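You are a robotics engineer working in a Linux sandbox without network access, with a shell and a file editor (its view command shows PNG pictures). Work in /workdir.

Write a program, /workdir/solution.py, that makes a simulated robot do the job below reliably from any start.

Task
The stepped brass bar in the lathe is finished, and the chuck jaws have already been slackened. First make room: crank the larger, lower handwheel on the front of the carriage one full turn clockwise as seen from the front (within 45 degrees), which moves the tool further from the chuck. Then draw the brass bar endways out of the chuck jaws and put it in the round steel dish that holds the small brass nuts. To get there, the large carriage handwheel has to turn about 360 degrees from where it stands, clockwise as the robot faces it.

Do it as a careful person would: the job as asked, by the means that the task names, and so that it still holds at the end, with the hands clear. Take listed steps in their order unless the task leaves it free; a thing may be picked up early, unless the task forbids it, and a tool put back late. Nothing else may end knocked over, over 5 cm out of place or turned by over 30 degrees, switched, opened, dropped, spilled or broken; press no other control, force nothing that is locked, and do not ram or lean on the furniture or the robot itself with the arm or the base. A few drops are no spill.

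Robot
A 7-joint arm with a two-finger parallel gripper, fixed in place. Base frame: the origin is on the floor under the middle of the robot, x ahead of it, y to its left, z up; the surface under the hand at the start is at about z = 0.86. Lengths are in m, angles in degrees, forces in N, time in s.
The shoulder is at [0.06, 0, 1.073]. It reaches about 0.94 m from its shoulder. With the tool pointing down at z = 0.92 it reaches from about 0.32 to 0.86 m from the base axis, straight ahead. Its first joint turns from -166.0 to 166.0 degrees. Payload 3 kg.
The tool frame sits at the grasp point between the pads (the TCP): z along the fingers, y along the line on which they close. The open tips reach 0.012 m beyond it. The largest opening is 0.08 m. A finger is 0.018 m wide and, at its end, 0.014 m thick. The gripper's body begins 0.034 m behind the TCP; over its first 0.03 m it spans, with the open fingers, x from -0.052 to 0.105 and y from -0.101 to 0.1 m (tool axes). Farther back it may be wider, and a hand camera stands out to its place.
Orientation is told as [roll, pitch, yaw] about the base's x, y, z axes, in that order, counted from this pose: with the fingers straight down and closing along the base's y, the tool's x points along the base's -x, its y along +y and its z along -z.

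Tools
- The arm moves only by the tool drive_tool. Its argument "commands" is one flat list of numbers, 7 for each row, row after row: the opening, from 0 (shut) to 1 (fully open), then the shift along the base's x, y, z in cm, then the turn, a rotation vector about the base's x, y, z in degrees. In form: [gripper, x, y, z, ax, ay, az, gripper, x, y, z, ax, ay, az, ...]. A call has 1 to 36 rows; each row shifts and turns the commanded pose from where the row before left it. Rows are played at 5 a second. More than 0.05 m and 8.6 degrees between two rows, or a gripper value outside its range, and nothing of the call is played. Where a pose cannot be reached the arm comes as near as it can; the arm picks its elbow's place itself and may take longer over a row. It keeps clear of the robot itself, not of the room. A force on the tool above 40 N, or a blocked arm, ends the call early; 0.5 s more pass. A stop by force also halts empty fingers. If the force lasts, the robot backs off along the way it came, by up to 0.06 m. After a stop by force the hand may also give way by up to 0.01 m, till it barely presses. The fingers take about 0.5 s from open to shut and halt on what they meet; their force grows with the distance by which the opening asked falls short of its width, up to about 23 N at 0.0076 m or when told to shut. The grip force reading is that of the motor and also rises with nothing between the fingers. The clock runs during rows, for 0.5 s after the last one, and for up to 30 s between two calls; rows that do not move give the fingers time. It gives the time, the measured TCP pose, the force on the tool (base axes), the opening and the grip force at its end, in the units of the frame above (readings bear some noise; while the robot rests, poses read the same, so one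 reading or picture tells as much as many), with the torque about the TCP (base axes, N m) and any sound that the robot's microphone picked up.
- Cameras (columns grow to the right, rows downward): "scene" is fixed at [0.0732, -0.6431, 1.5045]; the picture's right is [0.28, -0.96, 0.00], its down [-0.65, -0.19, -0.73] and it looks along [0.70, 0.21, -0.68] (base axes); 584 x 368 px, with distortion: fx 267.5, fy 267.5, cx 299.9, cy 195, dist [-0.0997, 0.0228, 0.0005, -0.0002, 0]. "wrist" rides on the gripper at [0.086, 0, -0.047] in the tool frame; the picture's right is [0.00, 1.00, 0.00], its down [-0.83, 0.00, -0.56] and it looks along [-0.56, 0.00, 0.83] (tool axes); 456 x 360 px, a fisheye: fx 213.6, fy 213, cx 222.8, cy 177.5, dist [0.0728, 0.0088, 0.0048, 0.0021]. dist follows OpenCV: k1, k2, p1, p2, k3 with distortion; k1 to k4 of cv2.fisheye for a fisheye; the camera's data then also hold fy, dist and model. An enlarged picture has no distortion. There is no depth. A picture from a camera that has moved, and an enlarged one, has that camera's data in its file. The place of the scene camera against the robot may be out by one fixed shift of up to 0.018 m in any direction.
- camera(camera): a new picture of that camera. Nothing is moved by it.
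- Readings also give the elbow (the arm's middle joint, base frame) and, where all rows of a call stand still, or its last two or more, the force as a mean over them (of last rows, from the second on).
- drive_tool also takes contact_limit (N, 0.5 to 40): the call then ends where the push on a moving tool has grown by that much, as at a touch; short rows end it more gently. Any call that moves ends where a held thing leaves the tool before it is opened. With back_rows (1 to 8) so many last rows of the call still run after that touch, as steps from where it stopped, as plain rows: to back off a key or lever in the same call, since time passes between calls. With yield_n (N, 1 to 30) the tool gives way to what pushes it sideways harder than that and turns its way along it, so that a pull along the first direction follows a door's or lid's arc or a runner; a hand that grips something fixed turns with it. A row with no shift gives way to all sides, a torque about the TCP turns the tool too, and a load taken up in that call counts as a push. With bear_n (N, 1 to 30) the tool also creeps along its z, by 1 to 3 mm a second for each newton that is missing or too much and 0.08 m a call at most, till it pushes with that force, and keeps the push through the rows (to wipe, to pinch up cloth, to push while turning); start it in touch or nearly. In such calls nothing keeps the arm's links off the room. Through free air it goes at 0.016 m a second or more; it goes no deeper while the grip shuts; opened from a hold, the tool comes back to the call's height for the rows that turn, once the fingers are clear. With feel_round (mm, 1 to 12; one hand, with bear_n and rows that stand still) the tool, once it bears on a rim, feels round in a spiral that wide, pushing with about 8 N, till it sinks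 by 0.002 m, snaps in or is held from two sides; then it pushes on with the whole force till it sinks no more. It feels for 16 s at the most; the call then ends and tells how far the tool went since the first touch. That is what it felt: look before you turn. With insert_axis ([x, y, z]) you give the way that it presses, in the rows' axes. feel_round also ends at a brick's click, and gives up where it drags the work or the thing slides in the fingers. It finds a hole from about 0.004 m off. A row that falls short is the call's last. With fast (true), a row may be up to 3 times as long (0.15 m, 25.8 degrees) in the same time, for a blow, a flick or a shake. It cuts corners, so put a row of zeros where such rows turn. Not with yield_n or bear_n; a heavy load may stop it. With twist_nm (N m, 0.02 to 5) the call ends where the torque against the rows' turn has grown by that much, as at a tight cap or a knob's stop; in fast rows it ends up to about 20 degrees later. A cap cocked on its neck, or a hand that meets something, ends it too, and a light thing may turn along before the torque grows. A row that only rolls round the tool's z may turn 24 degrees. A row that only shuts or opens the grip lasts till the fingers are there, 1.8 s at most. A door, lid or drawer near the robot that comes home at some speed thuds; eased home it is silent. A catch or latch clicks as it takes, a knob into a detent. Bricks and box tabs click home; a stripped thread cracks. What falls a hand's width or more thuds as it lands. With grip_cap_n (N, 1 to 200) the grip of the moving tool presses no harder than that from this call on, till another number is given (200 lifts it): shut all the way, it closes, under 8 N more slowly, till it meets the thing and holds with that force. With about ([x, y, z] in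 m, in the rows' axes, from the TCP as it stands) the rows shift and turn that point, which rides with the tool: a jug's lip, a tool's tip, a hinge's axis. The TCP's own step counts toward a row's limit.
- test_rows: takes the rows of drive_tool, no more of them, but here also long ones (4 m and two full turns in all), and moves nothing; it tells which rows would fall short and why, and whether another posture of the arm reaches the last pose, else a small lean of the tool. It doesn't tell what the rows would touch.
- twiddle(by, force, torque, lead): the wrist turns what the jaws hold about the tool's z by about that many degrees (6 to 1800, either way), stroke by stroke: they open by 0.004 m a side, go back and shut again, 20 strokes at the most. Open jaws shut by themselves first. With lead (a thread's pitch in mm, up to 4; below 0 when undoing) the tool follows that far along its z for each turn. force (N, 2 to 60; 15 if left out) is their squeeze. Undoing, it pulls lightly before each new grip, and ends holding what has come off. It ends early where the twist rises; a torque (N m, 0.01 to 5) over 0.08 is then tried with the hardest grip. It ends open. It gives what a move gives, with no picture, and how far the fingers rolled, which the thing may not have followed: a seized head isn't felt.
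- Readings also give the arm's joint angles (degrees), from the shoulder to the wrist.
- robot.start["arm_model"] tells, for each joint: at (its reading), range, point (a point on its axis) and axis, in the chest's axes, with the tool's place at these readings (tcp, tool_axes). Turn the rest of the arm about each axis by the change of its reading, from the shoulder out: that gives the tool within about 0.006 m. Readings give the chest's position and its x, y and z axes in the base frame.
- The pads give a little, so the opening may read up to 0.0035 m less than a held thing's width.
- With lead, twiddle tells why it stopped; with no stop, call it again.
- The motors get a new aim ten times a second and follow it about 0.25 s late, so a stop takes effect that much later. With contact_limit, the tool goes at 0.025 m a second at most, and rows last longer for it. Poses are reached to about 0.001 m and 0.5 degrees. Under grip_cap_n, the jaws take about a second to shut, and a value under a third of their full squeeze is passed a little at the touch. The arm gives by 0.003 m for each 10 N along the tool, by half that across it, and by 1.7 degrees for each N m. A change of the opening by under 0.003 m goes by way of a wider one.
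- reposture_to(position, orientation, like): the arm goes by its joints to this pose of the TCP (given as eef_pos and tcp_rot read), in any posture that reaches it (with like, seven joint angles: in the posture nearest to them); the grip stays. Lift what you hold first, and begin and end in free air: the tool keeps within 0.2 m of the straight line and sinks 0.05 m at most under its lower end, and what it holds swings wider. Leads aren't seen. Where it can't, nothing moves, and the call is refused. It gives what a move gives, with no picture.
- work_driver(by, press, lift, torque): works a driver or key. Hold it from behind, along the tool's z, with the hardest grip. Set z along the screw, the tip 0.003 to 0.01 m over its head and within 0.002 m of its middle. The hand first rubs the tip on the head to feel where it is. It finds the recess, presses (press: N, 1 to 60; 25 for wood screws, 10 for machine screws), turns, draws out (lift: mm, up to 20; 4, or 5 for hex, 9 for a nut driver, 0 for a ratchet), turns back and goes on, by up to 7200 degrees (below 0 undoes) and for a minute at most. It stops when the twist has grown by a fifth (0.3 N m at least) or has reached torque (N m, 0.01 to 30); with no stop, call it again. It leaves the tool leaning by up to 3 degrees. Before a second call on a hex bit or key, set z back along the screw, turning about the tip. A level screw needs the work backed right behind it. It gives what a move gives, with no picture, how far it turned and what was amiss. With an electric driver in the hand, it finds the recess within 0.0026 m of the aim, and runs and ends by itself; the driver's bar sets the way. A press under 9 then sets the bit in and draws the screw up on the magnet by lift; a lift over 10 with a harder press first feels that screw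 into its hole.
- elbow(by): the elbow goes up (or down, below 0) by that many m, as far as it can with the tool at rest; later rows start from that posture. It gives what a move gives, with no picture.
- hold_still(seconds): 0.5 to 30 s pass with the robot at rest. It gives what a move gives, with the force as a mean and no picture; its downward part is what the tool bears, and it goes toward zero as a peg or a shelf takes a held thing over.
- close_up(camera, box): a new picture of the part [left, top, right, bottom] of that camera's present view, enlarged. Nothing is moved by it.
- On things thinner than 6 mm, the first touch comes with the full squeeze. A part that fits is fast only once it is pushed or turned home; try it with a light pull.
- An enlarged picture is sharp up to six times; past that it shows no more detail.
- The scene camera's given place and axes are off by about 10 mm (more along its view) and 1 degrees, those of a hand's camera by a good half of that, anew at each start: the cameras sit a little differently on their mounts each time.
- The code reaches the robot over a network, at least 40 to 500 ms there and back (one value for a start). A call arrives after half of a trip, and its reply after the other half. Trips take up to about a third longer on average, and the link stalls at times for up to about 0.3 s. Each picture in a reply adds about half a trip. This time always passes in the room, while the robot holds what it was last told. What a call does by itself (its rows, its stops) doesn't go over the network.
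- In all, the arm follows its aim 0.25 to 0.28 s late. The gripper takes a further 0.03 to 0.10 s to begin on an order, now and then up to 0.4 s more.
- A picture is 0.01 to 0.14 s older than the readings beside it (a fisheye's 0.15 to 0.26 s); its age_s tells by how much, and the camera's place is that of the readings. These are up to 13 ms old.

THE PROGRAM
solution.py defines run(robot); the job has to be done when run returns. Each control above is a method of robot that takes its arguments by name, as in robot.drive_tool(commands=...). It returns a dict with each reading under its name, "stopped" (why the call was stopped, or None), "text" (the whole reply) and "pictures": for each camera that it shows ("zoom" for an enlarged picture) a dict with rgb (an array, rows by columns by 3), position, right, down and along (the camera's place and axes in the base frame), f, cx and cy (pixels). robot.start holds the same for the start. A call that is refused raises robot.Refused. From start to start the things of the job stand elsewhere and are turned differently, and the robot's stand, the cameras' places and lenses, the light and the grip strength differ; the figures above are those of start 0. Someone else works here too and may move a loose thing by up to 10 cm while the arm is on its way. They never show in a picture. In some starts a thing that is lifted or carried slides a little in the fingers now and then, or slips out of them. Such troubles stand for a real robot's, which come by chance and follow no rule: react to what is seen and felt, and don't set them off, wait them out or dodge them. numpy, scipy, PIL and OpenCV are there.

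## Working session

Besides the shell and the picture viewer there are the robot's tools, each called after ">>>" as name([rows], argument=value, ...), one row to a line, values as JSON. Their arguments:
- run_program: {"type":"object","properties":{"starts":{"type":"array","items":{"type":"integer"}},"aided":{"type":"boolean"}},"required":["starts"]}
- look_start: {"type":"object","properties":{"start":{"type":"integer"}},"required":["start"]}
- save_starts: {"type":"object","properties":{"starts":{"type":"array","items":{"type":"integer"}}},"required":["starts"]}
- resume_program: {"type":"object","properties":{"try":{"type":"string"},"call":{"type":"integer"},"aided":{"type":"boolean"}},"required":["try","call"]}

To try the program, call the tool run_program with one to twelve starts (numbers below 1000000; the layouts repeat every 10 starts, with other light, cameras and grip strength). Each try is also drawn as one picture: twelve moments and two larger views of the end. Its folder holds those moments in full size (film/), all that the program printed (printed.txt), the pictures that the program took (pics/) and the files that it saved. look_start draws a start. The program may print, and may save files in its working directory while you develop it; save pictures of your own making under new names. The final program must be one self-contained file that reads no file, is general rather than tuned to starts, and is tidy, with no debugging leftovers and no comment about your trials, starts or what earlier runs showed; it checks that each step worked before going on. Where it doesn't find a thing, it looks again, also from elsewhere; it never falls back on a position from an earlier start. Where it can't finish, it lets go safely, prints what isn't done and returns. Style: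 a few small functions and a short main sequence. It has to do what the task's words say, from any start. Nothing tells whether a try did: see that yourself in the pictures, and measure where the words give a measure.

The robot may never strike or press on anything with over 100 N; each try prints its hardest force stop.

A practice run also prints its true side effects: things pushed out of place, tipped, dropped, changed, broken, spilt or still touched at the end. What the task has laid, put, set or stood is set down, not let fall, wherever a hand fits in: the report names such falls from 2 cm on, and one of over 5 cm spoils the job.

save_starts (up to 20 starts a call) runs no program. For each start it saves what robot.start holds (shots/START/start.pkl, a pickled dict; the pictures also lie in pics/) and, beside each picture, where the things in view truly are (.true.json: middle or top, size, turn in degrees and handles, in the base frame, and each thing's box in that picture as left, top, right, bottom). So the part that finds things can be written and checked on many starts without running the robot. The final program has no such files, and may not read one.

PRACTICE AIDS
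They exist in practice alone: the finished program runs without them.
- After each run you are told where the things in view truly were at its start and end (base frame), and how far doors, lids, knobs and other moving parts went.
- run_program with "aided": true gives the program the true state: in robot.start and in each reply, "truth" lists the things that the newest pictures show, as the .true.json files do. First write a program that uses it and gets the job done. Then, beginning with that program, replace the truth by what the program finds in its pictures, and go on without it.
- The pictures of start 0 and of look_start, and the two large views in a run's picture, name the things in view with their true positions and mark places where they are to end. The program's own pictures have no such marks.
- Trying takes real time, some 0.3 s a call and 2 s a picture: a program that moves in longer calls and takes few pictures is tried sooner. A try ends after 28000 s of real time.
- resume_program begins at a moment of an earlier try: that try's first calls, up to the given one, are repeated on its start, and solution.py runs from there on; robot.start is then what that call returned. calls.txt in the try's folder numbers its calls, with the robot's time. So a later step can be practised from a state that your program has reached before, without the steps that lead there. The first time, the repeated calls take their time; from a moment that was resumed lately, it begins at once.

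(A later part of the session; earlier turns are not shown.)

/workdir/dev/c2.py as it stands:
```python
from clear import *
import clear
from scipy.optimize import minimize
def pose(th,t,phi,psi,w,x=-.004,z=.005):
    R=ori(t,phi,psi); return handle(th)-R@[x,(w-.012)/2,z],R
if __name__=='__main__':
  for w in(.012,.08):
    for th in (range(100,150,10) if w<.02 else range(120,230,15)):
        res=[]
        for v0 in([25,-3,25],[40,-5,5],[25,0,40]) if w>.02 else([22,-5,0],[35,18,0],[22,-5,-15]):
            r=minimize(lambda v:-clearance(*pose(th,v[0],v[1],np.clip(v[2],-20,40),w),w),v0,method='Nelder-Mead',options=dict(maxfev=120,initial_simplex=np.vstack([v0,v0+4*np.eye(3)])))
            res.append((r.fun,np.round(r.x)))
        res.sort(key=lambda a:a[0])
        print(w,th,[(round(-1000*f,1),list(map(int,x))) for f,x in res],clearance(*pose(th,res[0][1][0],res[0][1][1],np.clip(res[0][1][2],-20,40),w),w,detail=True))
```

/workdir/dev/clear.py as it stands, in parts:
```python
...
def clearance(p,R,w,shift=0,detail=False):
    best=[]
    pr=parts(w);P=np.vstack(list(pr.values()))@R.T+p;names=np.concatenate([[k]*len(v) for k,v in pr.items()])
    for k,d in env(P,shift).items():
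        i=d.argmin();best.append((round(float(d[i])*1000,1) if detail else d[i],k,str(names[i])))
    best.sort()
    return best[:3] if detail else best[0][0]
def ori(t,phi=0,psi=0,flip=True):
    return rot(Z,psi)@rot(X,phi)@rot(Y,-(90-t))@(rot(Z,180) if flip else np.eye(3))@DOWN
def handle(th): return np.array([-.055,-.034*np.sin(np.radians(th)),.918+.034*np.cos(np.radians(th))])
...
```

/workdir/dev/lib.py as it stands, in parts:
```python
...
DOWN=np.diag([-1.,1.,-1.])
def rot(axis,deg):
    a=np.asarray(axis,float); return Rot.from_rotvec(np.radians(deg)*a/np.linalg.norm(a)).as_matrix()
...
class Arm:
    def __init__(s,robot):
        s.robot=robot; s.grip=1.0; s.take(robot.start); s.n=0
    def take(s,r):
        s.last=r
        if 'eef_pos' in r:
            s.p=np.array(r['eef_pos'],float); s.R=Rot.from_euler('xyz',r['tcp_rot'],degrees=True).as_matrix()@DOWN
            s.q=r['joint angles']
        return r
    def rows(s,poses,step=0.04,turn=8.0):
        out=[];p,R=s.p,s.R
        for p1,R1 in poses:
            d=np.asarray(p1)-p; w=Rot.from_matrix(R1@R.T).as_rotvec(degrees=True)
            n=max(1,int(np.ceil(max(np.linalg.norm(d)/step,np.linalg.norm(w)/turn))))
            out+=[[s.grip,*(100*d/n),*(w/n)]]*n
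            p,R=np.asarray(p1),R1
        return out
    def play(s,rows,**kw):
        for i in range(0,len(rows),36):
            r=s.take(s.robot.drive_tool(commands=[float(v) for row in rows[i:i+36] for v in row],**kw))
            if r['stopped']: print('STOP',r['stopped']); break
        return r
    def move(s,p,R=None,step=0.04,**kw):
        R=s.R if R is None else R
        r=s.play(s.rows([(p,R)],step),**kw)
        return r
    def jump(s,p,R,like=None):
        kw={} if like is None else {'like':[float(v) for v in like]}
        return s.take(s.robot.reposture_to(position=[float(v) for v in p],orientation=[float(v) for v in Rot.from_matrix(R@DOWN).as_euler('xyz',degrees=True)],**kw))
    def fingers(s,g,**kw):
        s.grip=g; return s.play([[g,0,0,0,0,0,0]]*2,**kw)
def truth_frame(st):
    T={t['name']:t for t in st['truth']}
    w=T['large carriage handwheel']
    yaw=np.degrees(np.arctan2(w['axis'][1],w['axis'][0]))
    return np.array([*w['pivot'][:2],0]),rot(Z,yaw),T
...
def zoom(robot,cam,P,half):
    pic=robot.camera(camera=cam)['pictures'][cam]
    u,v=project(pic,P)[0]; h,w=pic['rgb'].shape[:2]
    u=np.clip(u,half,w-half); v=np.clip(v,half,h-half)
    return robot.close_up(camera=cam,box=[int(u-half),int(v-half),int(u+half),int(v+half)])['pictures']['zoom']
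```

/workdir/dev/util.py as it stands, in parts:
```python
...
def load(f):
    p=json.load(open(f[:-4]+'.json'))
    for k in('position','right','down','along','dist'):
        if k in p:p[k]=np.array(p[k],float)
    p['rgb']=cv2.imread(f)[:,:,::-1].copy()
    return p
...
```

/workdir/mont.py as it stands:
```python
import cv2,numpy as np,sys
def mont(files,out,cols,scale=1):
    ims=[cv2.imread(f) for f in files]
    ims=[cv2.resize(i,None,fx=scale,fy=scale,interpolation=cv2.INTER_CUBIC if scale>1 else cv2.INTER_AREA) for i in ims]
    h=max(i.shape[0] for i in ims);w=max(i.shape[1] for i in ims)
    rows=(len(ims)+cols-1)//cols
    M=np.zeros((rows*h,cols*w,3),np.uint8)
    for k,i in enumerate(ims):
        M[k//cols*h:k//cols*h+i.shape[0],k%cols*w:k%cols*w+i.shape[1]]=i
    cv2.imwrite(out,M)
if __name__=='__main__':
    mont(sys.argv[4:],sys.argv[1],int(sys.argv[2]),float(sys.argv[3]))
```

```bash
cd /workdir; cat > dev/kin.py <<'E'
import sys;sys.path.insert(0,'/workdir/dev')
from lib import *
from scipy.optimize import least_squares
np.set_printoptions(precision=3,suppress=True,linewidth=150)
AM=pickle.load(open('/workdir/shots/0/start.pkl','rb'))['arm_model']
LIM=np.array(AM['range']);PT=np.array(AM['point']);AX=np.array(AM['axis']);AT=np.array(AM['at'])
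CH=np.array([0,0,1.073])
def fk(q):
    R=np.eye(3);t=np.zeros(3);pts=[];axs=[]
    Rs=Rot.from_rotvec(AX/np.linalg.norm(AX,axis=1)[:,None]*np.radians(np.asarray(q)-AT)[:,None]).as_matrix()
    for i in range(7):
        pts.append(R@PT[i]+t+CH);axs.append(R@AX[i])
        t=t+R@(PT[i]-Rs[i]@PT[i]);R=R@Rs[i]
    return R@AM['tcp']+t+CH,R@np.array(AM['tool_axes']).T,np.array(pts),np.array(axs)
def ik(p,R,q0,it=60,pull=None):
    q=np.array(q0,float)
    for _ in range(it):
        p1,R1,pts,axs=fk(q)
        e=np.r_[p-p1,0.3*Rot.from_matrix(R@R1.T).as_rotvec()]
        if np.linalg.norm(e)<2e-4:break
        J=np.vstack([np.cross(axs,p1-pts).T,0.3*axs.T])
        for k in range(2):
            dq=np.degrees(J.T@np.linalg.solve(J@J.T+1e-4*np.eye(6),e))
            bad=(q+dq<LIM[:,0])|(q+dq>LIM[:,1])
            J[:,bad&(margin(q)<.5)]=0
        q=np.clip(q+dq*min(1,20/abs(dq).max()),LIM[:,0],LIM[:,1])
    return q,np.linalg.norm(e)
def margin(q):return np.minimum(q-LIM[:,0],LIM[:,1]-q)
LAY={0:(.689,.21,45),1:(.654,.245,45),3:(.636,-.289,0),4:(.583,.316,45),6:(.686,-.289,0),8:(.442,.528,45),9:(.387,-.654,-45)}
E
cat > dev/k1.py <<'E'
from kin import *
from clear import ori,handle
K=[(0,10,0,0),(60,12,-5,5),(100,20,-15,15),(135,26,-15,18),(150,28,-1,25),(185,33,-2,15),(230,35,-5,0),(270,18,-5,0),(330,10,0,0)]
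rng=np.random.default_rng(0)
for s,(x,y,yaw) in LAY.items():
    O=np.array([x,y,0]);L=rot(Z,yaw)
    path=[(O+L@np.array([-.2,.06,.95]),L@ori(10)),(O+L@np.array([-.2,-.06,.95]),L@ori(10))]+[(O+L@handle(k[0]),L@ori(*k[1:])) for k in K]
    out=[]
    for n in range(60):
        q,e=ik(*path[2],rng.uniform(LIM[:,0],LIM[:,1])*[.6,.6,.6,1,1,1,1])
        if e>1e-3 or abs(q[2])>100:continue
        q0=q.copy();m=99;zl=9;ze=9
        for P in path:
            q,e=ik(*P,q)
            m=min(m,margin(q).min() if e<1e-3 else -99);pts=fk(q)[2];zl=min(zl,pts[4,2]);ze=min(ze,pts[3,2])
        out.append((round(m),np.round(q0).astype(int).tolist(),round(zl,2),round(ze,2)))
    out=[o for o in out if o[2]>.96 and o[3]>1.05];out.sort(reverse=True)
    print(s,'az',round(np.degrees(np.arctan2(y,x))),'yaw',yaw)
    for side in(1,-1):
        for o in [o for o in out if o[1][4]*side>0][:2]:print('   ',o[0],o[1],float(o[2]),float(o[3]))
E
time python dev/k1.py
```

```text
0 az 17 yaw 45
    19 [-59, 45, 70, 127, 129, 28, -5] 1.04 1.26
    15 [61, 26, -54, 135, 141, 69, 35] 1.04 1.27
1 az 21 yaw 45
    11 [70, 23, -57, 140, 146, 66, 31] 1.04 1.27
    11 [-50, 29, 63, 134, 138, 41, 0] 1.05 1.29
3 az -24 yaw 0
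    13 [22, 26, -59, 138, 141, 71, 35] 1.05 1.29
    13 [22, 26, -60, 139, 142, 71, 35] 1.04 1.29
4 az 28 yaw 45
    1 [75, 11, -49, 146, 157, 58, 18] 1.04 1.32
    1 [57, 9, -32, 146, 156, 56, 15] 1.05 1.35
6 az -23 yaw 0
    18 [5, 24, -40, 130, 142, 62, 32] 1.04 1.28
    18 [-38, 19, 4, 128, 137, 53, 21] 1.04 1.31
8 az 50 yaw 45
    -99 [131, 38, -70, 135, -164, 41, 27] 1.05 1.29
    -99 [130, 38, -70, 135, -164, 41, 27] 1.05 1.29
9 az -59 yaw -45
    12 [-71, 23, 2, 121, 147, 48, 19] 1.04 1.3
    12 [-93, 26, 25, 120, 146, 43, 11] 1.04 1.29
real	0m28.549s
user	0m27.480s
sys	0m0.233s
```

```bash
cd /workdir; cat > dev/k1.py <<'E'
from kin import *
from clear import ori,handle
K=[(0,12,0,10),(60,14,-5,10),(100,20,-15,15),(135,26,-15,18),(150,28,-1,25),(185,33,-2,15),(230,35,-5,10),(270,18,-5,10),(330,12,0,10)]
rng=np.random.default_rng(0)
for x,y in [(.636,-.44),(.636,-.29),(.636,-.14),(.636,0),(.686,.06),(.636,.15),(.736,.15),(.786,0)]:
    O=np.array([x,y,0]);L=np.eye(3)
    path=[(O+L@np.array([-.18,.06,.95]),L@ori(12,0,10)),(O+L@np.array([-.18,-.06,.95]),L@ori(12,0,25))]+[(O+L@handle(k[0]),L@ori(*k[1:])) for k in K]
    az=np.degrees(np.arctan2(y,x));print(x,y,'az',round(az))
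    for d in[(45,25,-55,135,140,70,35),(70,45,-80,135,140,80,50),(85,60,-95,135,130,85,60),(95,80,-105,135,115,90,70),(-70,45,80,135,-140,80,-50-90),(-60,45,70,135,140,30,0)]:
        q,e=ik(*path[2],np.array(d)+[az,0,0,0,0,0,0])
        q0=q.copy();m=np.ones(7)*99;zl=9;ze=9;E=e
        for P in path:
            q,e=ik(*P,q);E=max(E,e)
            m=np.minimum(m,margin(q));pts=fk(q)[2];zl=min(zl,pts[4,2]);ze=min(ze,pts[3,2])
        print('   ',np.round(q0-[az,0,0,0,0,0,0]).astype(int),'ok' if E<1e-3 else 'BAD',round(m.min()),'J',m.argmin()+1,round(zl,2),round(ze,2))
E
time python dev/k1.py
```

```text
0.636 -0.44 az -35
    [ 28  43 -53 114 124  87  47] ok 37 J 4 1.03 1.21
    [ 39  55 -66 116 135  96  54] ok 30 J 5 1.02 1.17
    [ 41  59 -69 116 138  99  56] ok 26 J 5 1.02 1.15
    [ 43  64 -72 117 143 102  59] ok 21 J 5 1.02 1.13
    [ -64   84   70   77 -164  -33 -105] BAD 0 J 5 0.96 1.06
    [-71  54  66 112  72  27  40] ok 33 J 1 1.02 1.21
0.636 -0.29 az -25
    [ 40  27 -58 135 128  76  38] ok 17 J 4 1.04 1.28
    [ 55  46 -74 137 140  90  49] ok 14 J 4 1.03 1.23
    [ 58  53 -76 138 144  94  53] ok 13 J 4 1.02 1.2
    [ 60  61 -78 139 149  98  58] ok 12 J 4 1.02 1.15
    [ -87   86   72  113 -151  -10 -125] BAD 0 J 5 0.94 1.06
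    [-84  46  73 129 107  25  12] ok 20 J 4 1.04 1.22
0.636 -0.14 az -12
    [ 52  12 -62 148 141  62  25] ok 6 J 4 1.06 1.31
    [ 74  40 -81 151 151  77  45] ok 0 J 4 1.04 1.32
    [ 77  52 -82 152 157  82  54] ok 0 J 4 1.06 1.32
    [ 80  63 -81 153 163  86  63] ok 0 J 4 1.04 1.32
    [-103   99   75  134 -162   13 -123] BAD 0 J 2 0.93 0.98
    [-90  31  77 143 138  37  -5] ok 7 J 4 1.06 1.27
0.636 0 az 0
    [ 60   4 -63 152 163  53  11] BAD 0 J 1 1.03 1.15
    [ 79  10 -80 152 164  55  17] BAD 0 J 1 1.03 1.15
    [ 79  10 -80 152 164  55  17] BAD 0 J 1 1.03 1.15
    [ 79  10 -80 152 164  55  17] BAD 0 J 1 1.03 1.15
    [-106   99   77  146 -164   33 -117] BAD 0 J 2 0.93 0.99
    [-89  20  82 150 163  47 -11] BAD 0 J 5 1.0 1.11
0.686 0.06 az 5
    [-33  10  29 141 164  48   4] BAD 0 J 1 0.92 0.98
    [-32  10  29 141 164  48   4] BAD 0 J 1 0.92 0.98
    [-32  10  28 141 164  48   4] BAD 0 J 1 0.96 0.99
    [-31  10  27 141 164  48   5] BAD 0 J 1 0.96 0.99
    [ -95   99   81  140 -164   41 -112] BAD 0 J 2 0.93 0.99
    [-35  10  31 141 164  48   4] BAD 0 J 1 0.92 0.98
0.636 0.15 az 13
    [105  99 -79 144 164  39 114] BAD 0 J 1 0.97 1.0
    [105  99 -79 144 164  39 114] BAD 0 J 1 0.97 1.0
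    [105  99 -79 144 164  39 114] BAD 0 J 1 0.97 1.0
    [105  99 -79 144 164  39 114] BAD 0 J 1 0.97 1.0
    [  68    9  -60  147 -164   49    0] BAD 0 J 2 0.97 0.98
    [-97  99  70 151 164  60 -92] BAD 0 J 2 0.91 0.99
0.736 0.15 az 12
    [ 88  99 -83 127 164  40 111] BAD 0 J 2 0.96 1.01
    [ 88  99 -83 127 164  40 111] BAD 0 J 2 0.96 1.01
    [ 88  99 -83 127 164  40 111] BAD 0 J 2 0.96 1.01
    [ 88  99 -83 127 164  40 111] BAD 0 J 2 0.96 1.01
    [ -30   20   35  129 -164   45  -21] BAD 0 J 2 0.96 0.99
    [ 88  99 -83 127 164  40 111] BAD 0 J 2 0.96 1.01
0.786 0 az 0
    [ 48  32 -51 124 164  49  33] BAD 0 J 5 1.05 1.26
    [ 49  33 -52 124 164  49  34] BAD 0 J 5 1.05 1.25
    [ 49  32 -51 124 164  49  34] BAD 0 J 5 1.05 1.25
    [ 49  33 -51 124 164  49  34] BAD 0 J 5 1.05 1.25
    [ -81   99   82  117 -164   29 -113] BAD 0 J 2 0.93 1.01
    [-49  32  48 120 164  36 -13] BAD 0 J 5 1.05 1.25
real	0m15.105s
user	0m14.482s
sys	0m0.140s
```

```bash
cd /workdir
cat > dev/e5.py <<'E'
def ori(t,phi=0,psi=0): return rot(Z,psi)@rot(X,phi)@rot(Y,t-90)@rot(Z,180)@DOWN
def run(robot):
    a=Arm(robot); O,L,T=truth_frame(robot.start)
    def P(x,y,z): return O+L@np.array([x,y,z])
    def show(tag):
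        r=a.last
        print(tag,np.round(L.T@(a.p-O),4),'F',np.round(L.T@r['force'],1),r['gripper_width'],r['grasp_force'],a.q,r['stopped'])
    def H(th): return P(-.055,-.034*np.sin(np.radians(th))-.02*th/360,.918+.034*np.cos(np.radians(th)))
    def pose(th,t,phi,psi,x,z,w=0):
        R=L@ori(t,phi,psi); return H(th)-R@[x,w,z],R
    az=np.degrees(np.arctan2(O[1],O[0]))
    a.move(P(-.2,.05,1.25),L@DOWN)
    a.jump(P(-.2,0,1.15),L@ori(25,0,20),[az+40,27,-58,135,130,70,38]);show('flip')
    a.move(P(-.18,.05,.95),L@ori(10,0,20));show('v');zoom(robot,'wrist',P(-.02,0,.94),70)
    a.move(P(-.18,-.09,.95),L@ori(10,0,30));show('v');zoom(robot,'wrist',P(-.02,0,.94),70)
    a.fingers(0.35)
    p,R=pose(0,10,0,25,0.002,0.003)
    a.move(p-0.04*L@X,R);a.move(p-0.04*L@X,R);a.move(p,R,contact_limit=6);show('at')
    a.fingers(0,grip_cap_n=8);show('grip')
    K=np.array([(0,10,0,25,0.002,0.003),(60,12,-5,25,0,0.003),(100,20,-15,25,-0.003,0.004),(135,27,-17,27,-0.005,0.005)])
    for t0 in range(0,135,15):
        a.play(a.rows([pose(*[np.interp(th,K[:,0],K[:,i]) for i in range(6)]) for th in(t0+5,t0+10,t0+15)]));show(t0+15)
    zoom(robot,'wrist',a.p,70)
E
cat dev/lib.py dev/e5.py > solution.py
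```

```text
(no output)
```

>>> run_program(starts=[3], aided=true)

```text
start 3: the program ran to its end; ended at 33 s after 24 calls; force stops 0; side effects: carriage wheel is still touched; picture: runs/006_start3/film.png
truly, at the start (base frame, m): large carriage handwheel middle [0.616, -0.289, 0.92], turned to 1890.0 degrees (shut 0.0, open 360.0); stepped brass bar middle [0.76, -0.077, 1.051], turned 0.0 degrees; steel parts dish middle [0.448, 0.032, 0.881], turned -24.0 degrees; black rubber mat middle [0.766, 0.101, 1.127], turned -90.0 degrees; speed dial middle [0.623, 0.142, 0.987], turned to 40.0 degrees (shut -120.0, open 120.0); direction switch middle [0.622, 0.065, 0.985], turned to 45.0 degrees (shut -45.0, open 45.0); lathe chuck middle [0.759, -0.038, 1.052], turned to -0.0 degrees (shut 0.0, open 360.0); red stop button middle [0.623, 0.068, 0.932], slid to -0.0 (shut 0.0, open 0.005); green start button middle [0.624, 0.148, 0.932], slid to -0.0 (shut 0.0, open 0.005); chuck jaw middle [0.738, -0.075, 1.045], slid to 0.0008 (shut -0.001, open 0.009); chuck jaw middle [0.765, -0.075, 1.075], slid to 0.0008 (shut -0.001, open 0.009); belt door middle [0.764, 0.241, 1.015], turned to 0.0 degrees (shut 0.0, open 88.0); spare union nut middle [0.435, 0.054, 0.878], turned 22.0 degrees; spare union nut middle [0.472, 0.021, 0.878], turned -24.0 degrees; spare union nut middle [0.423, 0.026, 0.878], turned 45.0 degrees; spare union nut middle [0.446, 0.006, 0.878], turned 68.0 degrees
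truly, at the end (base frame, m): large carriage handwheel middle [0.616, -0.298, 0.917], turned to 2042.0 degrees (shut 0.0, open 360.0); stepped brass bar middle [0.76, -0.077, 1.051], turned 0.0 degrees; steel parts dish middle [0.448, 0.032, 0.881], turned -24.0 degrees; feed lever middle [0.619, -0.385, 0.93], turned to 0.1 degrees (shut 0.0, open 50.0); cross slide handwheel middle [0.582, -0.312, 0.998], turned to 1.7 degrees (shut 0.0, open 360.0); cross slide middle [0.711, -0.314, 1.004], slid to 0.0 (shut -0.02, open 0.012); lathe carriage middle [0.739, -0.325, 0.967], slid to 0.1134 (shut -0.024, open 0.13); top slide middle [0.697, -0.307, 1.038], slid to -0.0 (shut -0.008, open 0.03); small top slide handwheel middle [0.696, -0.418, 1.033], turned to -0.0 degrees (shut 0.0, open 360.0); swarf-covered tool holder middle [0.71, -0.245, 1.073], turned -90.0 degrees; tool post lever middle [0.673, -0.288, 1.101], turned to 0.0 degrees (shut 0.0, open 90.0); tailstock quill middle [0.76, -0.416, 1.052], slid to 0.0 (shut 0.0, open 0.036); tailstock clamp lever middle [0.708, -0.535, 1.043], turned to 0.0 degrees (shut 0.0, open 60.0); tailstock middle [0.763, -0.525, 1.002], slid to -0.04 (shut -0.04, open 0.14); chuck jaw middle [0.738, -0.075, 1.045], slid to 0.0008 (shut -0.001, open 0.009); chuck jaw middle [0.765, -0.075, 1.075], slid to 0.0008 (shut -0.001, open 0.009)
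truly, parts that move: large carriage handwheel turns from 0 (shut) to 360 (open) degrees: 1890 at the start, 1888.3 to 2042 on the way, 2042 at the end; speed dial turns from -120 (shut) to 120 (open) degrees: 40 at the start, 40 to 40 on the way, 40 at the end; direction switch turns from -45 (shut) to 45 (open) degrees: 45 at the start, 45 to 45 on the way, 45 at the end; lathe chuck turns from 0 (shut) to 360 (open) degrees: -0 at the start, -0 to -0 on the way, -0 at the end; red stop button slides from 0 (shut) to 5 (open) mm: -0 at the start, -0 to -0 on the way, -0 at the end; green start button slides from 0 (shut) to 5 (open) mm: -0 at the start, -0 to -0 on the way, -0 at the end; chuck jaw slides from -1 (shut) to 9 (open) mm: 0.8 at the start, 0.8 to 0.8 on the way, 0.8 at the end; belt door turns from 0 (shut) to 88 (open) degrees: 0 at the start, 0 to 0 on the way, 0 at the end
flip [-2.0020e-01 -4.0000e-04  1.1496e+00] F [ 0.2  0.  -0.3] 0.0797 0.0 [-42.2, -22.6, -11.7, 143.2, 71.2, 61.2, 67.1] None
v [-0.1808  0.0497  0.9493] F [-0.5 -0.5 -0.3] 0.0797 0.0 [-36.8, 5.0, -16.3, 151.3, 102.1, 75.8, 23.9] None
v [-0.1787 -0.0894  0.9514] F [-1.   0.3  0.8] 0.0797 0.1 [-44.7, 24.1, -21.1, 123.4, 85.3, 91.0, 33.4] None
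at [-0.0591 -0.0011  0.9502] F [-0.5  0.  -0.5] 0.0275 0.0 [-33.7, 20.8, -12.3, 127.6, 103.5, 74.8, 33.0] None
grip [-0.0592 -0.0015  0.9505] F [-0.9  0.4 -0.5] 0.0183 6.4 [-33.7, 20.7, -12.3, 127.7, 103.7, 74.6, 33.0] None
15 [-0.0592 -0.0096  0.9494] F [-1.7  1.8  2.5] 0.0182 7.4 [-34.0, 21.5, -12.7, 126.6, 103.2, 74.9, 32.2] None
30 [-0.0592 -0.0206  0.9465] F [-4.5  2.3  1.2] 0.0182 7.2 [-34.2, 22.4, -13.2, 125.1, 102.2, 74.2, 31.6] None
45 [-0.0585 -0.0287  0.9416] F [-7.8  1.9  0.9] 0.0185 7.3 [-34.6, 23.7, -13.3, 124.0, 102.6, 74.6, 30.0] None
60 [-0.0582 -0.0336  0.9368] F [-7.7  4.2  0.6] 0.0186 7.5 [-34.6, 24.5, -13.5, 123.2, 102.1, 74.0, 29.3] None
75 [-0.0578 -0.0383  0.9293] F [-8.   4.1  1.1] 0.0186 8.0 [-33.8, 24.7, -13.9, 122.8, 102.2, 71.2, 25.9] None
90 [-0.0582 -0.0409  0.9215] F [-7.8  0.4  3.4] 0.0189 7.8 [-32.6, 24.5, -14.2, 123.1, 102.7, 67.3, 21.9] None
105 [-0.0579 -0.0416  0.9137] F [-5.  -7.7  2.5] 0.0188 7.5 [-31.5, 24.3, -14.2, 123.6, 104.0, 64.0, 19.2] None
120 [-0.0582 -0.0414  0.9082] F [  1.  -19.4   3.2] 0.0193 9.4 [-30.2, 23.9, -14.5, 123.6, 102.9, 60.2, 19.1] None
135 [-0.0577 -0.0246  0.897 ] F [-2.3 -6.6  0.1] 0.0188 7.4 [-28.5, 23.7, -14.0, 124.7, 101.9, 57.3, 18.7] None
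```

```bash
cd /workdir; cat > dev/c3.py <<'E'
from c2 import *
K=np.array([(0,10,0,25,0.002,0.003),(60,12,-5,25,0,0.003),(100,20,-15,25,-0.003,0.004),(135,27,-17,27,-0.005,0.005)])
for th in range(0,136,15):
    k=[np.interp(th,K[:,0],K[:,i]) for i in range(6)]
    p,R=pose(*k[:4],.012,*k[4:]);print(th,p-[0,.02*th/360,0],clearance(p,R,.018,detail=True))
E
python dev/c3.py; python mont.py pics/m1.png 3 1 runs/006_start3/pics/*zoom.png
```

```text
0 [-0.058  -0.0014  0.9506] [(7.6, 'small', 'fp'), (10.2, 'shandle', 'body'), (13.4, 'wheel', 'fp')]
15 [-0.0579 -0.011   0.9499] [(8.8, 'small', 'fp'), (11.1, 'shandle', 'body'), (14.1, 'wheel', 'fp')]
30 [-0.0578 -0.02    0.947 ] [(13.4, 'small', 'fp'), (14.3, 'shandle', 'body'), (14.5, 'feed', 'body')]
45 [-0.0578 -0.0278  0.9421] [(16.0, 'feed', 'body'), (16.1, 'wheel', 'fp'), (18.2, 'small', 'fm')]
60 [-0.0577 -0.034   0.9356] [(17.0, 'wheel', 'fp'), (17.2, 'feed', 'body'), (20.0, 'shandle', 'cam')]
75 [-0.0578 -0.038   0.9287] [(14.1, 'shandle', 'cam'), (15.9, 'feed', 'fp'), (16.8, 'wheel', 'fp')]
90 [-0.0579 -0.0396  0.9212] [(7.5, 'shandle', 'cam'), (15.7, 'feed', 'fp'), (16.1, 'wheel', 'fp')]
105 [-0.0579 -0.0387  0.9136] [(2.7, 'shandle', 'cam'), (14.5, 'lip', 'box'), (14.6, 'wheel', 'fp')]
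120 [-0.0579 -0.0358  0.9064] [(2.2, 'shandle', 'cam'), (12.8, 'lip', 'box'), (12.9, 'feed', 'body')]
135 [-0.0578 -0.0308  0.9004] [(8.3, 'small', 'cam'), (10.2, 'feed', 'body'), (10.7, 'shandle', 'cam')]
```

View /workdir/pics/m1.png

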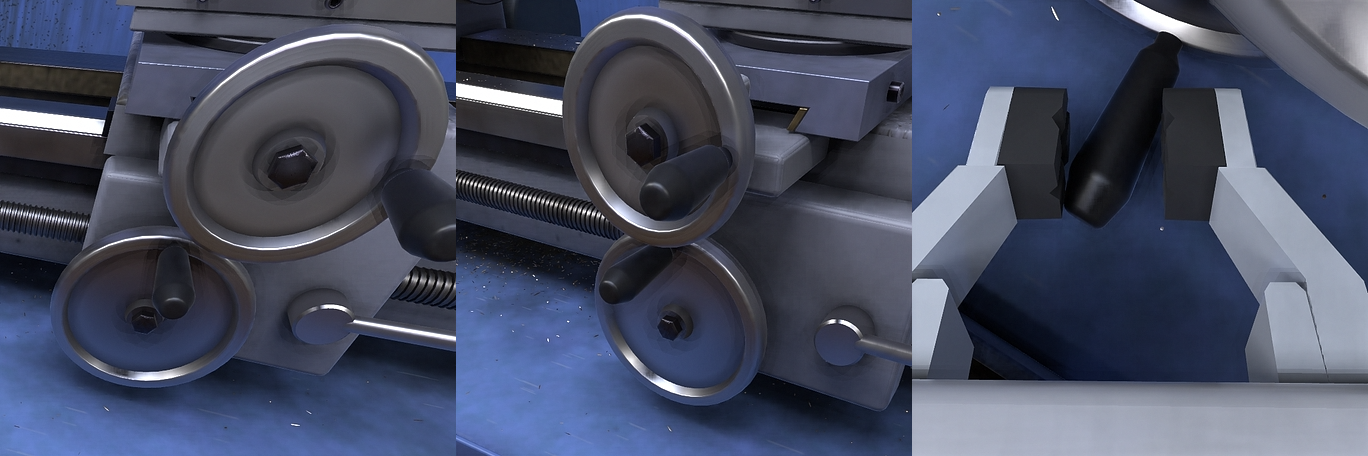

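```bash
cd /workdir
cat > dev/c4.py <<'E'
from clear import *
import itertools
def ori2(t,psi,lean): return rot(Z,psi)@rot(Y,t)@rot(X,-lean)@rot(Y,-90)@rot(Z,180)@DOWN
def pose(th,t,psi,lean,w,x,z=.006):
    R=ori2(t,psi,lean); return handle(th)-R@[x,max(0,w-.018)/2,z],R
def xoff(th): return -.0015+.0035*np.cos(np.radians(th))
if __name__=='__main__':
  for w,ths in((.018,list(range(0,150,15))+list(range(210,360,30))),(.08,range(135,240,15))):
    for th in ths:
        res=[]
        for t,psi,lean in itertools.product(range(8,42,3),(22,) if w<.02 else(22,30,38),range(-15,21,5) if w<.02 else range(-20,1,4)):
            res.append((round(clearance(*pose(th,t,psi,lean,w,xoff(th)-(w>.02)*.002),w)*1000,1),t,psi,lean))
        res.sort(reverse=True);b=res[0]
        print(w,th,[tuple(map(float,r)) for r in res[:3]],[c[1:] for c in clearance(*pose(th,*b[1:],w,xoff(th)-(w>.02)*.002),w,detail=True)])
E
time python dev/c4.py | sed 's/\.0\([,)]\)/\1/g'
```

```text
0.018 0 [(11.1, 8, 22, -15), (10.7, 11, 22, -15), (10.2, 8, 22, -10)] [('small', 'fp'), ('shandle', 'body'), ('wheel', 'fp')]
0.018 15 [(10.8, 8, 22, -5), (10.6, 11, 22, -5), (10.4, 8, 22, -10)] [('small', 'fp'), ('shandle', 'body'), ('wheel', 'fp')]
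0.018 30 [(13.8, 8, 22, 5), (13.7, 8, 22, 0), (13.6, 11, 22, 5)] [('small', 'fp'), ('shandle', 'body'), ('wheel', 'fp')]
0.018 45 [(19.8, 8, 22, 10), (19.6, 11, 22, 10), (19.1, 8, 22, 5)] [('small', 'fp'), ('wheel', 'fp'), ('feed', 'fp')]
0.018 60 [(19.8, 11, 22, 10), (19.8, 11, 22, 5), (19.7, 14, 22, 10)] [('feed', 'fp'), ('wheel', 'fp'), ('shandle', 'cam')]
0.018 75 [(18.1, 11, 22, -15), (18, 23, 22, -15), (18, 20, 22, -15)] [('feed', 'fp'), ('lip', 'box'), ('wheel', 'fp')]
0.018 90 [(17.5, 26, 22, -15), (17.5, 23, 22, -15), (17.5, 20, 22, -15)] [('feed', 'fp'), ('shandle', 'cam'), ('small', 'cam')]
0.018 105 [(12.5, 17, 22, -15), (11.8, 20, 22, -15), (11.2, 23, 22, -15)] [('lip', 'body'), ('shandle', 'cam'), ('table', 'box')]
0.018 120 [(6.2, 20, 22, -15), (5.2, 17, 22, -15), (4.9, 26, 22, 20)] [('shandle', 'cam'), ('lip', 'body'), ('table', 'box')]
0.018 135 [(7, 23, 22, 20), (5.7, 26, 22, 20), (4.1, 29, 22, 20)] [('table', 'box'), ('feed', 'body'), ('shandle', 'cam')]
0.018 210 [(10.3, 32, 22, 15), (9.9, 32, 22, 20), (9.4, 29, 22, 20)] [('small', 'cam'), ('wheel', 'fp'), ('table', 'box')]
0.018 240 [(12.9, 23, 22, 10), (12.8, 26, 22, 10), (12.2, 23, 22, 15)] [('wheel', 'fp'), ('table', 'box'), ('lip', 'box')]
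0.018 270 [(15.3, 17, 22, 5), (15.2, 17, 22, 0), (15, 20, 22, 0)] [('wheel', 'fp'), ('lip', 'box'), ('small', 'body')]
0.018 300 [(16.8, 14, 22, -10), (16.8, 14, 22, -15), (16.7, 17, 22, -10)] [('wheel', 'fp'), ('small', 'cam'), ('shandle', 'body')]
0.018 330 [(17.1, 8, 22, -15), (16.1, 11, 22, -15), (15.2, 8, 22, -10)] [('small', 'fp'), ('wheel', 'fp'), ('shandle', 'cam')]
0.08 135 [(10.1, 23, 22, 0), (8.1, 26, 30, 0), (8.1, 26, 22, 0)] [('shandle', 'cam'), ('table', 'box'), ('small', 'cam')]
0.08 150 [(8.6, 26, 38, 0), (8.5, 26, 30, 0), (7.9, 26, 22, 0)] [('wheel', 'fp'), ('small', 'cam'), ('table', 'box')]
0.08 165 [(6.5, 29, 38, 0), (6, 26, 38, 0), (6, 26, 30, 0)] [('small', 'cam'), ('lip', 'fm'), ('wheel', 'fp')]
0.08 180 [(6.2, 29, 38, 0), (6.2, 26, 38, -4), (5.6, 26, 30, -4)] [('lip', 'fm'), ('small', 'cam'), ('wheel', 'fp')]
0.08 195 [(9.6, 29, 22, 0), (9.2, 38, 22, 0), (9.2, 35, 22, 0)] [('lip', 'fm'), ('small', 'cam'), ('table', 'box')]
0.08 210 [(12, 29, 22, 0), (11.5, 32, 22, 0), (11.1, 35, 22, 0)] [('wheel', 'fp'), ('lip', 'fm'), ('table', 'box')]
0.08 225 [(13, 26, 22, -4), (12.6, 29, 22, -4), (12.4, 26, 22, 0)] [('wheel', 'fp'), ('table', 'box'), ('small', 'cam')]
real	0m30.469s
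user	0m30.116s
sys	0m0.089s
```

```bash
cd /workdir; cat > dev/c5.py <<'E'
from c4 import *
for psi in(5,20):
    for th in range(0,151,15):
        res=[];w=.018;x=np.interp(th,[0,90,180],[.002,-.003,-.004])
        for t,lean in itertools.product(range(8,36,2),range(0,40,3)):
            res.append((round(clearance(*pose(th,t,psi,lean,w,x),w)*1000,1),t,lean))
        res.sort(reverse=True);b=res[0]
        print(psi,th,[tuple(map(float,r)) for r in res[:3]],[c[1:] for c in clearance(*pose(th,b[1],psi,b[2],w,x),w,detail=True)])
E
time python dev/c5.py | sed 's/\.0\([,)]\)/\1/g'
```

```text
5 0 [(8.6, 8, 0), (8.4, 10, 0), (8.3, 12, 0)] [('small', 'fp'), ('shandle', 'body'), ('wheel', 'fp')]
5 15 [(9.2, 8, 0), (9.1, 10, 0), (9, 12, 0)] [('small', 'fp'), ('shandle', 'body'), ('wheel', 'fp')]
5 30 [(12.5, 8, 3), (12.4, 8, 6), (12.3, 10, 6)] [('small', 'fm'), ('shandle', 'body'), ('wheel', 'fp')]
5 45 [(17.9, 8, 12), (17.7, 8, 9), (17.6, 10, 9)] [('small', 'fp'), ('shandle', 'body'), ('wheel', 'fp')]
5 60 [(24.2, 8, 9), (24.1, 10, 9), (24, 10, 12)] [('lip', 'box'), ('small', 'fm'), ('wheel', 'fp')]
5 75 [(22.2, 16, 24), (21.8, 14, 24), (21.6, 18, 21)] [('shandle', 'body'), ('wheel', 'fp'), ('feed', 'fp')]
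5 90 [(20.2, 20, 27), (18.6, 20, 24), (18.2, 18, 27)] [('table', 'body'), ('feed', 'fp'), ('small', 'cam')]
5 105 [(15.2, 20, 24), (15, 22, 24), (13.6, 22, 27)] [('shandle', 'cam'), ('table', 'body'), ('small', 'cam')]
5 120 [(12.3, 22, 21), (11, 24, 24), (10, 24, 21)] [('table', 'box'), ('shandle', 'cam'), ('small', 'cam')]
5 135 [(7.9, 24, 21), (7.7, 24, 18), (7.1, 24, 15)] [('table', 'box'), ('small', 'cam'), ('lip', 'fm')]
5 150 [(4.9, 26, 21), (4.9, 26, 18), (3.7, 26, 15)] [('table', 'body'), ('small', 'cam'), ('lip', 'fm')]
20 0 [(8.5, 8, 0), (8.3, 10, 0), (7.8, 12, 0)] [('small', 'fp'), ('shandle', 'body'), ('wheel', 'fp')]
20 15 [(9.2, 8, 0), (9.1, 10, 0), (9, 12, 0)] [('small', 'fp'), ('shandle', 'body'), ('wheel', 'fp')]
20 30 [(13, 8, 3), (12.8, 10, 3), (12.7, 12, 3)] [('small', 'fp'), ('shandle', 'body'), ('wheel', 'fp')]
20 45 [(18.3, 8, 9), (18.1, 10, 9), (18, 8, 12)] [('small', 'fm'), ('wheel', 'fp'), ('shandle', 'body')]
20 60 [(20.3, 12, 9), (20.3, 10, 9), (20.3, 10, 6)] [('feed', 'fp'), ('wheel', 'fp'), ('shandle', 'cam')]
20 75 [(18.9, 12, 24), (18.8, 12, 27), (18.7, 14, 24)] [('feed', 'fp'), ('lip', 'box'), ('shandle', 'cam')]
20 90 [(15.9, 20, 30), (15.7, 22, 30), (15.4, 24, 27)] [('shandle', 'cam'), ('wheel', 'fp'), ('table', 'body')]
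20 105 [(13.5, 26, 30), (12.9, 28, 33), (12.9, 28, 30)] [('wheel', 'fp'), ('table', 'body'), ('shandle', 'cam')]
20 120 [(10.5, 26, 24), (10.2, 28, 27), (9.9, 30, 30)] [('shandle', 'cam'), ('feed', 'body'), ('wheel', 'fp')]
20 135 [(8.6, 26, 21), (7.9, 24, 21), (7.8, 26, 18)] [('feed', 'body'), ('table', 'body'), ('small', 'cam')]
20 150 [(6.9, 28, 21), (5.6, 28, 18), (5.3, 30, 24)] [('table', 'body'), ('small', 'cam'), ('feed', 'body')]
real	0m50.784s
user	0m48.804s
sys	0m0.133s
```

```bash
cd /workdir; cat > dev/c5.py <<'E'
from c4 import *
for psi in(12,20,28):
    for th in range(150,211,15):
        res=[];w=.018;x=-.005
        for t,lean in itertools.product(range(24,42,1),range(10,28,2)):
            res.append((round(clearance(*pose(th,t,psi,lean,w,x),w)*1000,1),t,lean))
        res.sort(reverse=True);b=res[0]
        print(psi,th,[tuple(map(float,r)) for r in res[:3]],[c for c in clearance(*pose(th,b[1],psi,b[2],w,x),w,detail=True)])
E
time python dev/c5.py | sed 's/\.0\([,)]\)/\1/g'
```

```text
12 150 [(6.1, 26, 20), (6, 26, 18), (5.7, 27, 22)] [(6.1, 'table', 'box'), (7.7, 'small', 'cam'), (11.5, 'lip', 'fm')]
12 165 [(4.8, 34, 26), (4.4, 35, 26), (4, 31, 24)] [(4.8, 'small', 'cam'), (5, 'table', 'body'), (10, 'lip', 'fm')]
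12 180 [(7.6, 36, 24), (7.2, 37, 24), (7.1, 37, 26)] [(7.6, 'small', 'cam'), (7.7, 'table', 'fm'), (10.7, 'lip', 'fm')]
12 195 [(9.9, 34, 20), (9.9, 33, 20), (9.8, 32, 20)] [(9.9, 'table', 'fm'), (10.1, 'small', 'cam'), (12.3, 'lip', 'fm')]
12 210 [(13, 32, 18), (12.2, 32, 16), (12.2, 31, 20)] [(13, 'shandle', 'body'), (13.2, 'wheel', 'fp'), (13.5, 'table', 'box')]
20 150 [(7.3, 27, 20), (7.1, 27, 18), (6.8, 28, 20)] [(7.3, 'table', 'box'), (8.7, 'small', 'cam'), (9.4, 'feed', 'body')]
20 165 [(6.1, 35, 26), (5.5, 36, 26), (5.2, 28, 20)] [(6.1, 'table', 'body'), (6.2, 'small', 'cam'), (7, 'feed', 'body')]
20 180 [(7.7, 38, 24), (7.7, 37, 24), (7.7, 36, 24)] [(7.7, 'small', 'cam'), (7.8, 'table', 'fm'), (7.9, 'shandle', 'body')]
20 195 [(10, 35, 20), (9.9, 34, 20), (9.9, 33, 20)] [(10, 'small', 'cam'), (10, 'table', 'fm'), (10.7, 'wheel', 'fp')]
20 210 [(11.7, 31, 16), (11.6, 31, 18), (11.5, 32, 16)] [(11.7, 'wheel', 'fp'), (12.2, 'table', 'box'), (12.5, 'small', 'cam')]
28 150 [(2.4, 24, 20), (2.2, 25, 20), (2.2, 25, 16)] [(2.4, 'feed', 'body'), (2.5, 'lip', 'box'), (3.7, 'table', 'box')]
28 165 [(4.7, 28, 16), (3.9, 29, 16), (3.8, 28, 14)] [(4.7, 'lip', 'box'), (5, 'table', 'box'), (5.6, 'feed', 'body')]
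28 180 [(6.1, 34, 24), (5.7, 35, 24), (5.1, 36, 24)] [(6.1, 'table', 'body'), (6.2, 'feed', 'body'), (7.3, 'lip', 'box')]
28 195 [(6.8, 33, 22), (6.8, 33, 20), (6.7, 33, 18)] [(6.8, 'feed', 'body'), (6.9, 'lip', 'box'), (8.5, 'table', 'body')]
28 210 [(8.6, 32, 20), (8.5, 32, 18), (8.5, 32, 16)] [(8.6, 'feed', 'body'), (8.6, 'lip', 'box'), (9.2, 'shandle', 'body')]
real	0m25.954s
user	0m25.776s
sys	0m0.122s
```

```bash
cd /workdir
python - <<'E'
s=open('/workdir/dev/lib.py').read()
s=s.replace("s.take(robot.start); s.n=0","s.take(robot.start); s.cmd=(s.p,s.R)")
s=s.replace("out=[];p,R=s.p,s.R","out=[];p,R=s.cmd")
s=s.replace("            p,R=np.asarray(p1),R1\n        return out","            p,R=np.asarray(p1),R1\n        s.cmd=(p,R)\n        return out")
s=s.replace("print('STOP',r['stopped']); break","print('STOP',r['stopped']); s.cmd=(s.p,s.R); break")
s=s.replace("R=s.R if R is None else R","R=s.cmd[1] if R is None else R")
s=s.replace("        kw={} if like","        s.cmd=(p,R)\n        kw={} if like")
open('/workdir/dev/lib.py','w').write(s)
E
cat > dev/e6.py <<'E'
def ori2(t,psi,lean): return rot(Z,psi)@rot(Y,t)@rot(X,-lean)@rot(Y,-90)@rot(Z,180)@DOWN
K=np.array([(0,9,-3,2),(45,10,10,0),(75,14,25,-2),(90,20,28,-3),(105,24,27,-3.5),(120,26,24,-4),(150,27,20,-5),(165,33,24,-5),(180,36,23,-5),(210,31,16,-4),(240,24,10,-3),(270,17,3,-1),(315,11,-3,1),(360,9,-3,2)])
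def run(robot):
    a=Arm(robot); O,L,T=truth_frame(robot.start)
    def P(x,y,z): return O+L@np.array([x,y,z])
    def show(tag):
        r=a.last;T={t['name']:t.get('now') for t in r['truth']}
        print(tag,np.round(1000*L.T@(a.p-a.cmd[0]),1),round(np.degrees(Rot.from_matrix(a.R@a.cmd[1].T).magnitude()),1),'F',np.round(L.T@r['force'],0),r['gripper_width'],np.round(a.q).astype(int),T.get('large carriage handwheel',0)-1890)
    def H(th): return P(-.055,-.034*np.sin(np.radians(th))-.02*th/360,.918+.034*np.cos(np.radians(th)))
    def pose(th):
        t,lean,x=[np.interp(th,K[:,0],K[:,i]) for i in(1,2,3)]
        R=L@ori2(t,20,lean); return H(th)-R@[x/1000,0,.006],R
    az=np.degrees(np.arctan2(O[1],O[0]))
    a.move(P(-.2,.05,1.25),L@DOWN)
    a.jump(P(-.15,0,1.12),L@ori2(20,25,0),[az+10,10,-25,135,130,60,38]);show('flip')
    a.move(P(-.18,-.02,.95),L@ori2(10,25,0));show('v')
    a.fingers(0.4)
    p,R=pose(0)
    a.move(p-0.04*L@X,R);a.move(p,R,contact_limit=6);show('at')
    a.fingers(0,grip_cap_n=7);show('grip')
    for t0 in range(0,360,20):
        a.play(a.rows([pose(t0+th) for th in(5,10,15,20)]));show(t0+20)
        if t0==160: zoom(robot,'wrist',a.p,70)
    a.fingers(0.4);a.move(a.cmd[0]-0.06*L@X);show('out')
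E
cat dev/lib.py dev/e6.py > solution.py
```

```text
(no output)
```

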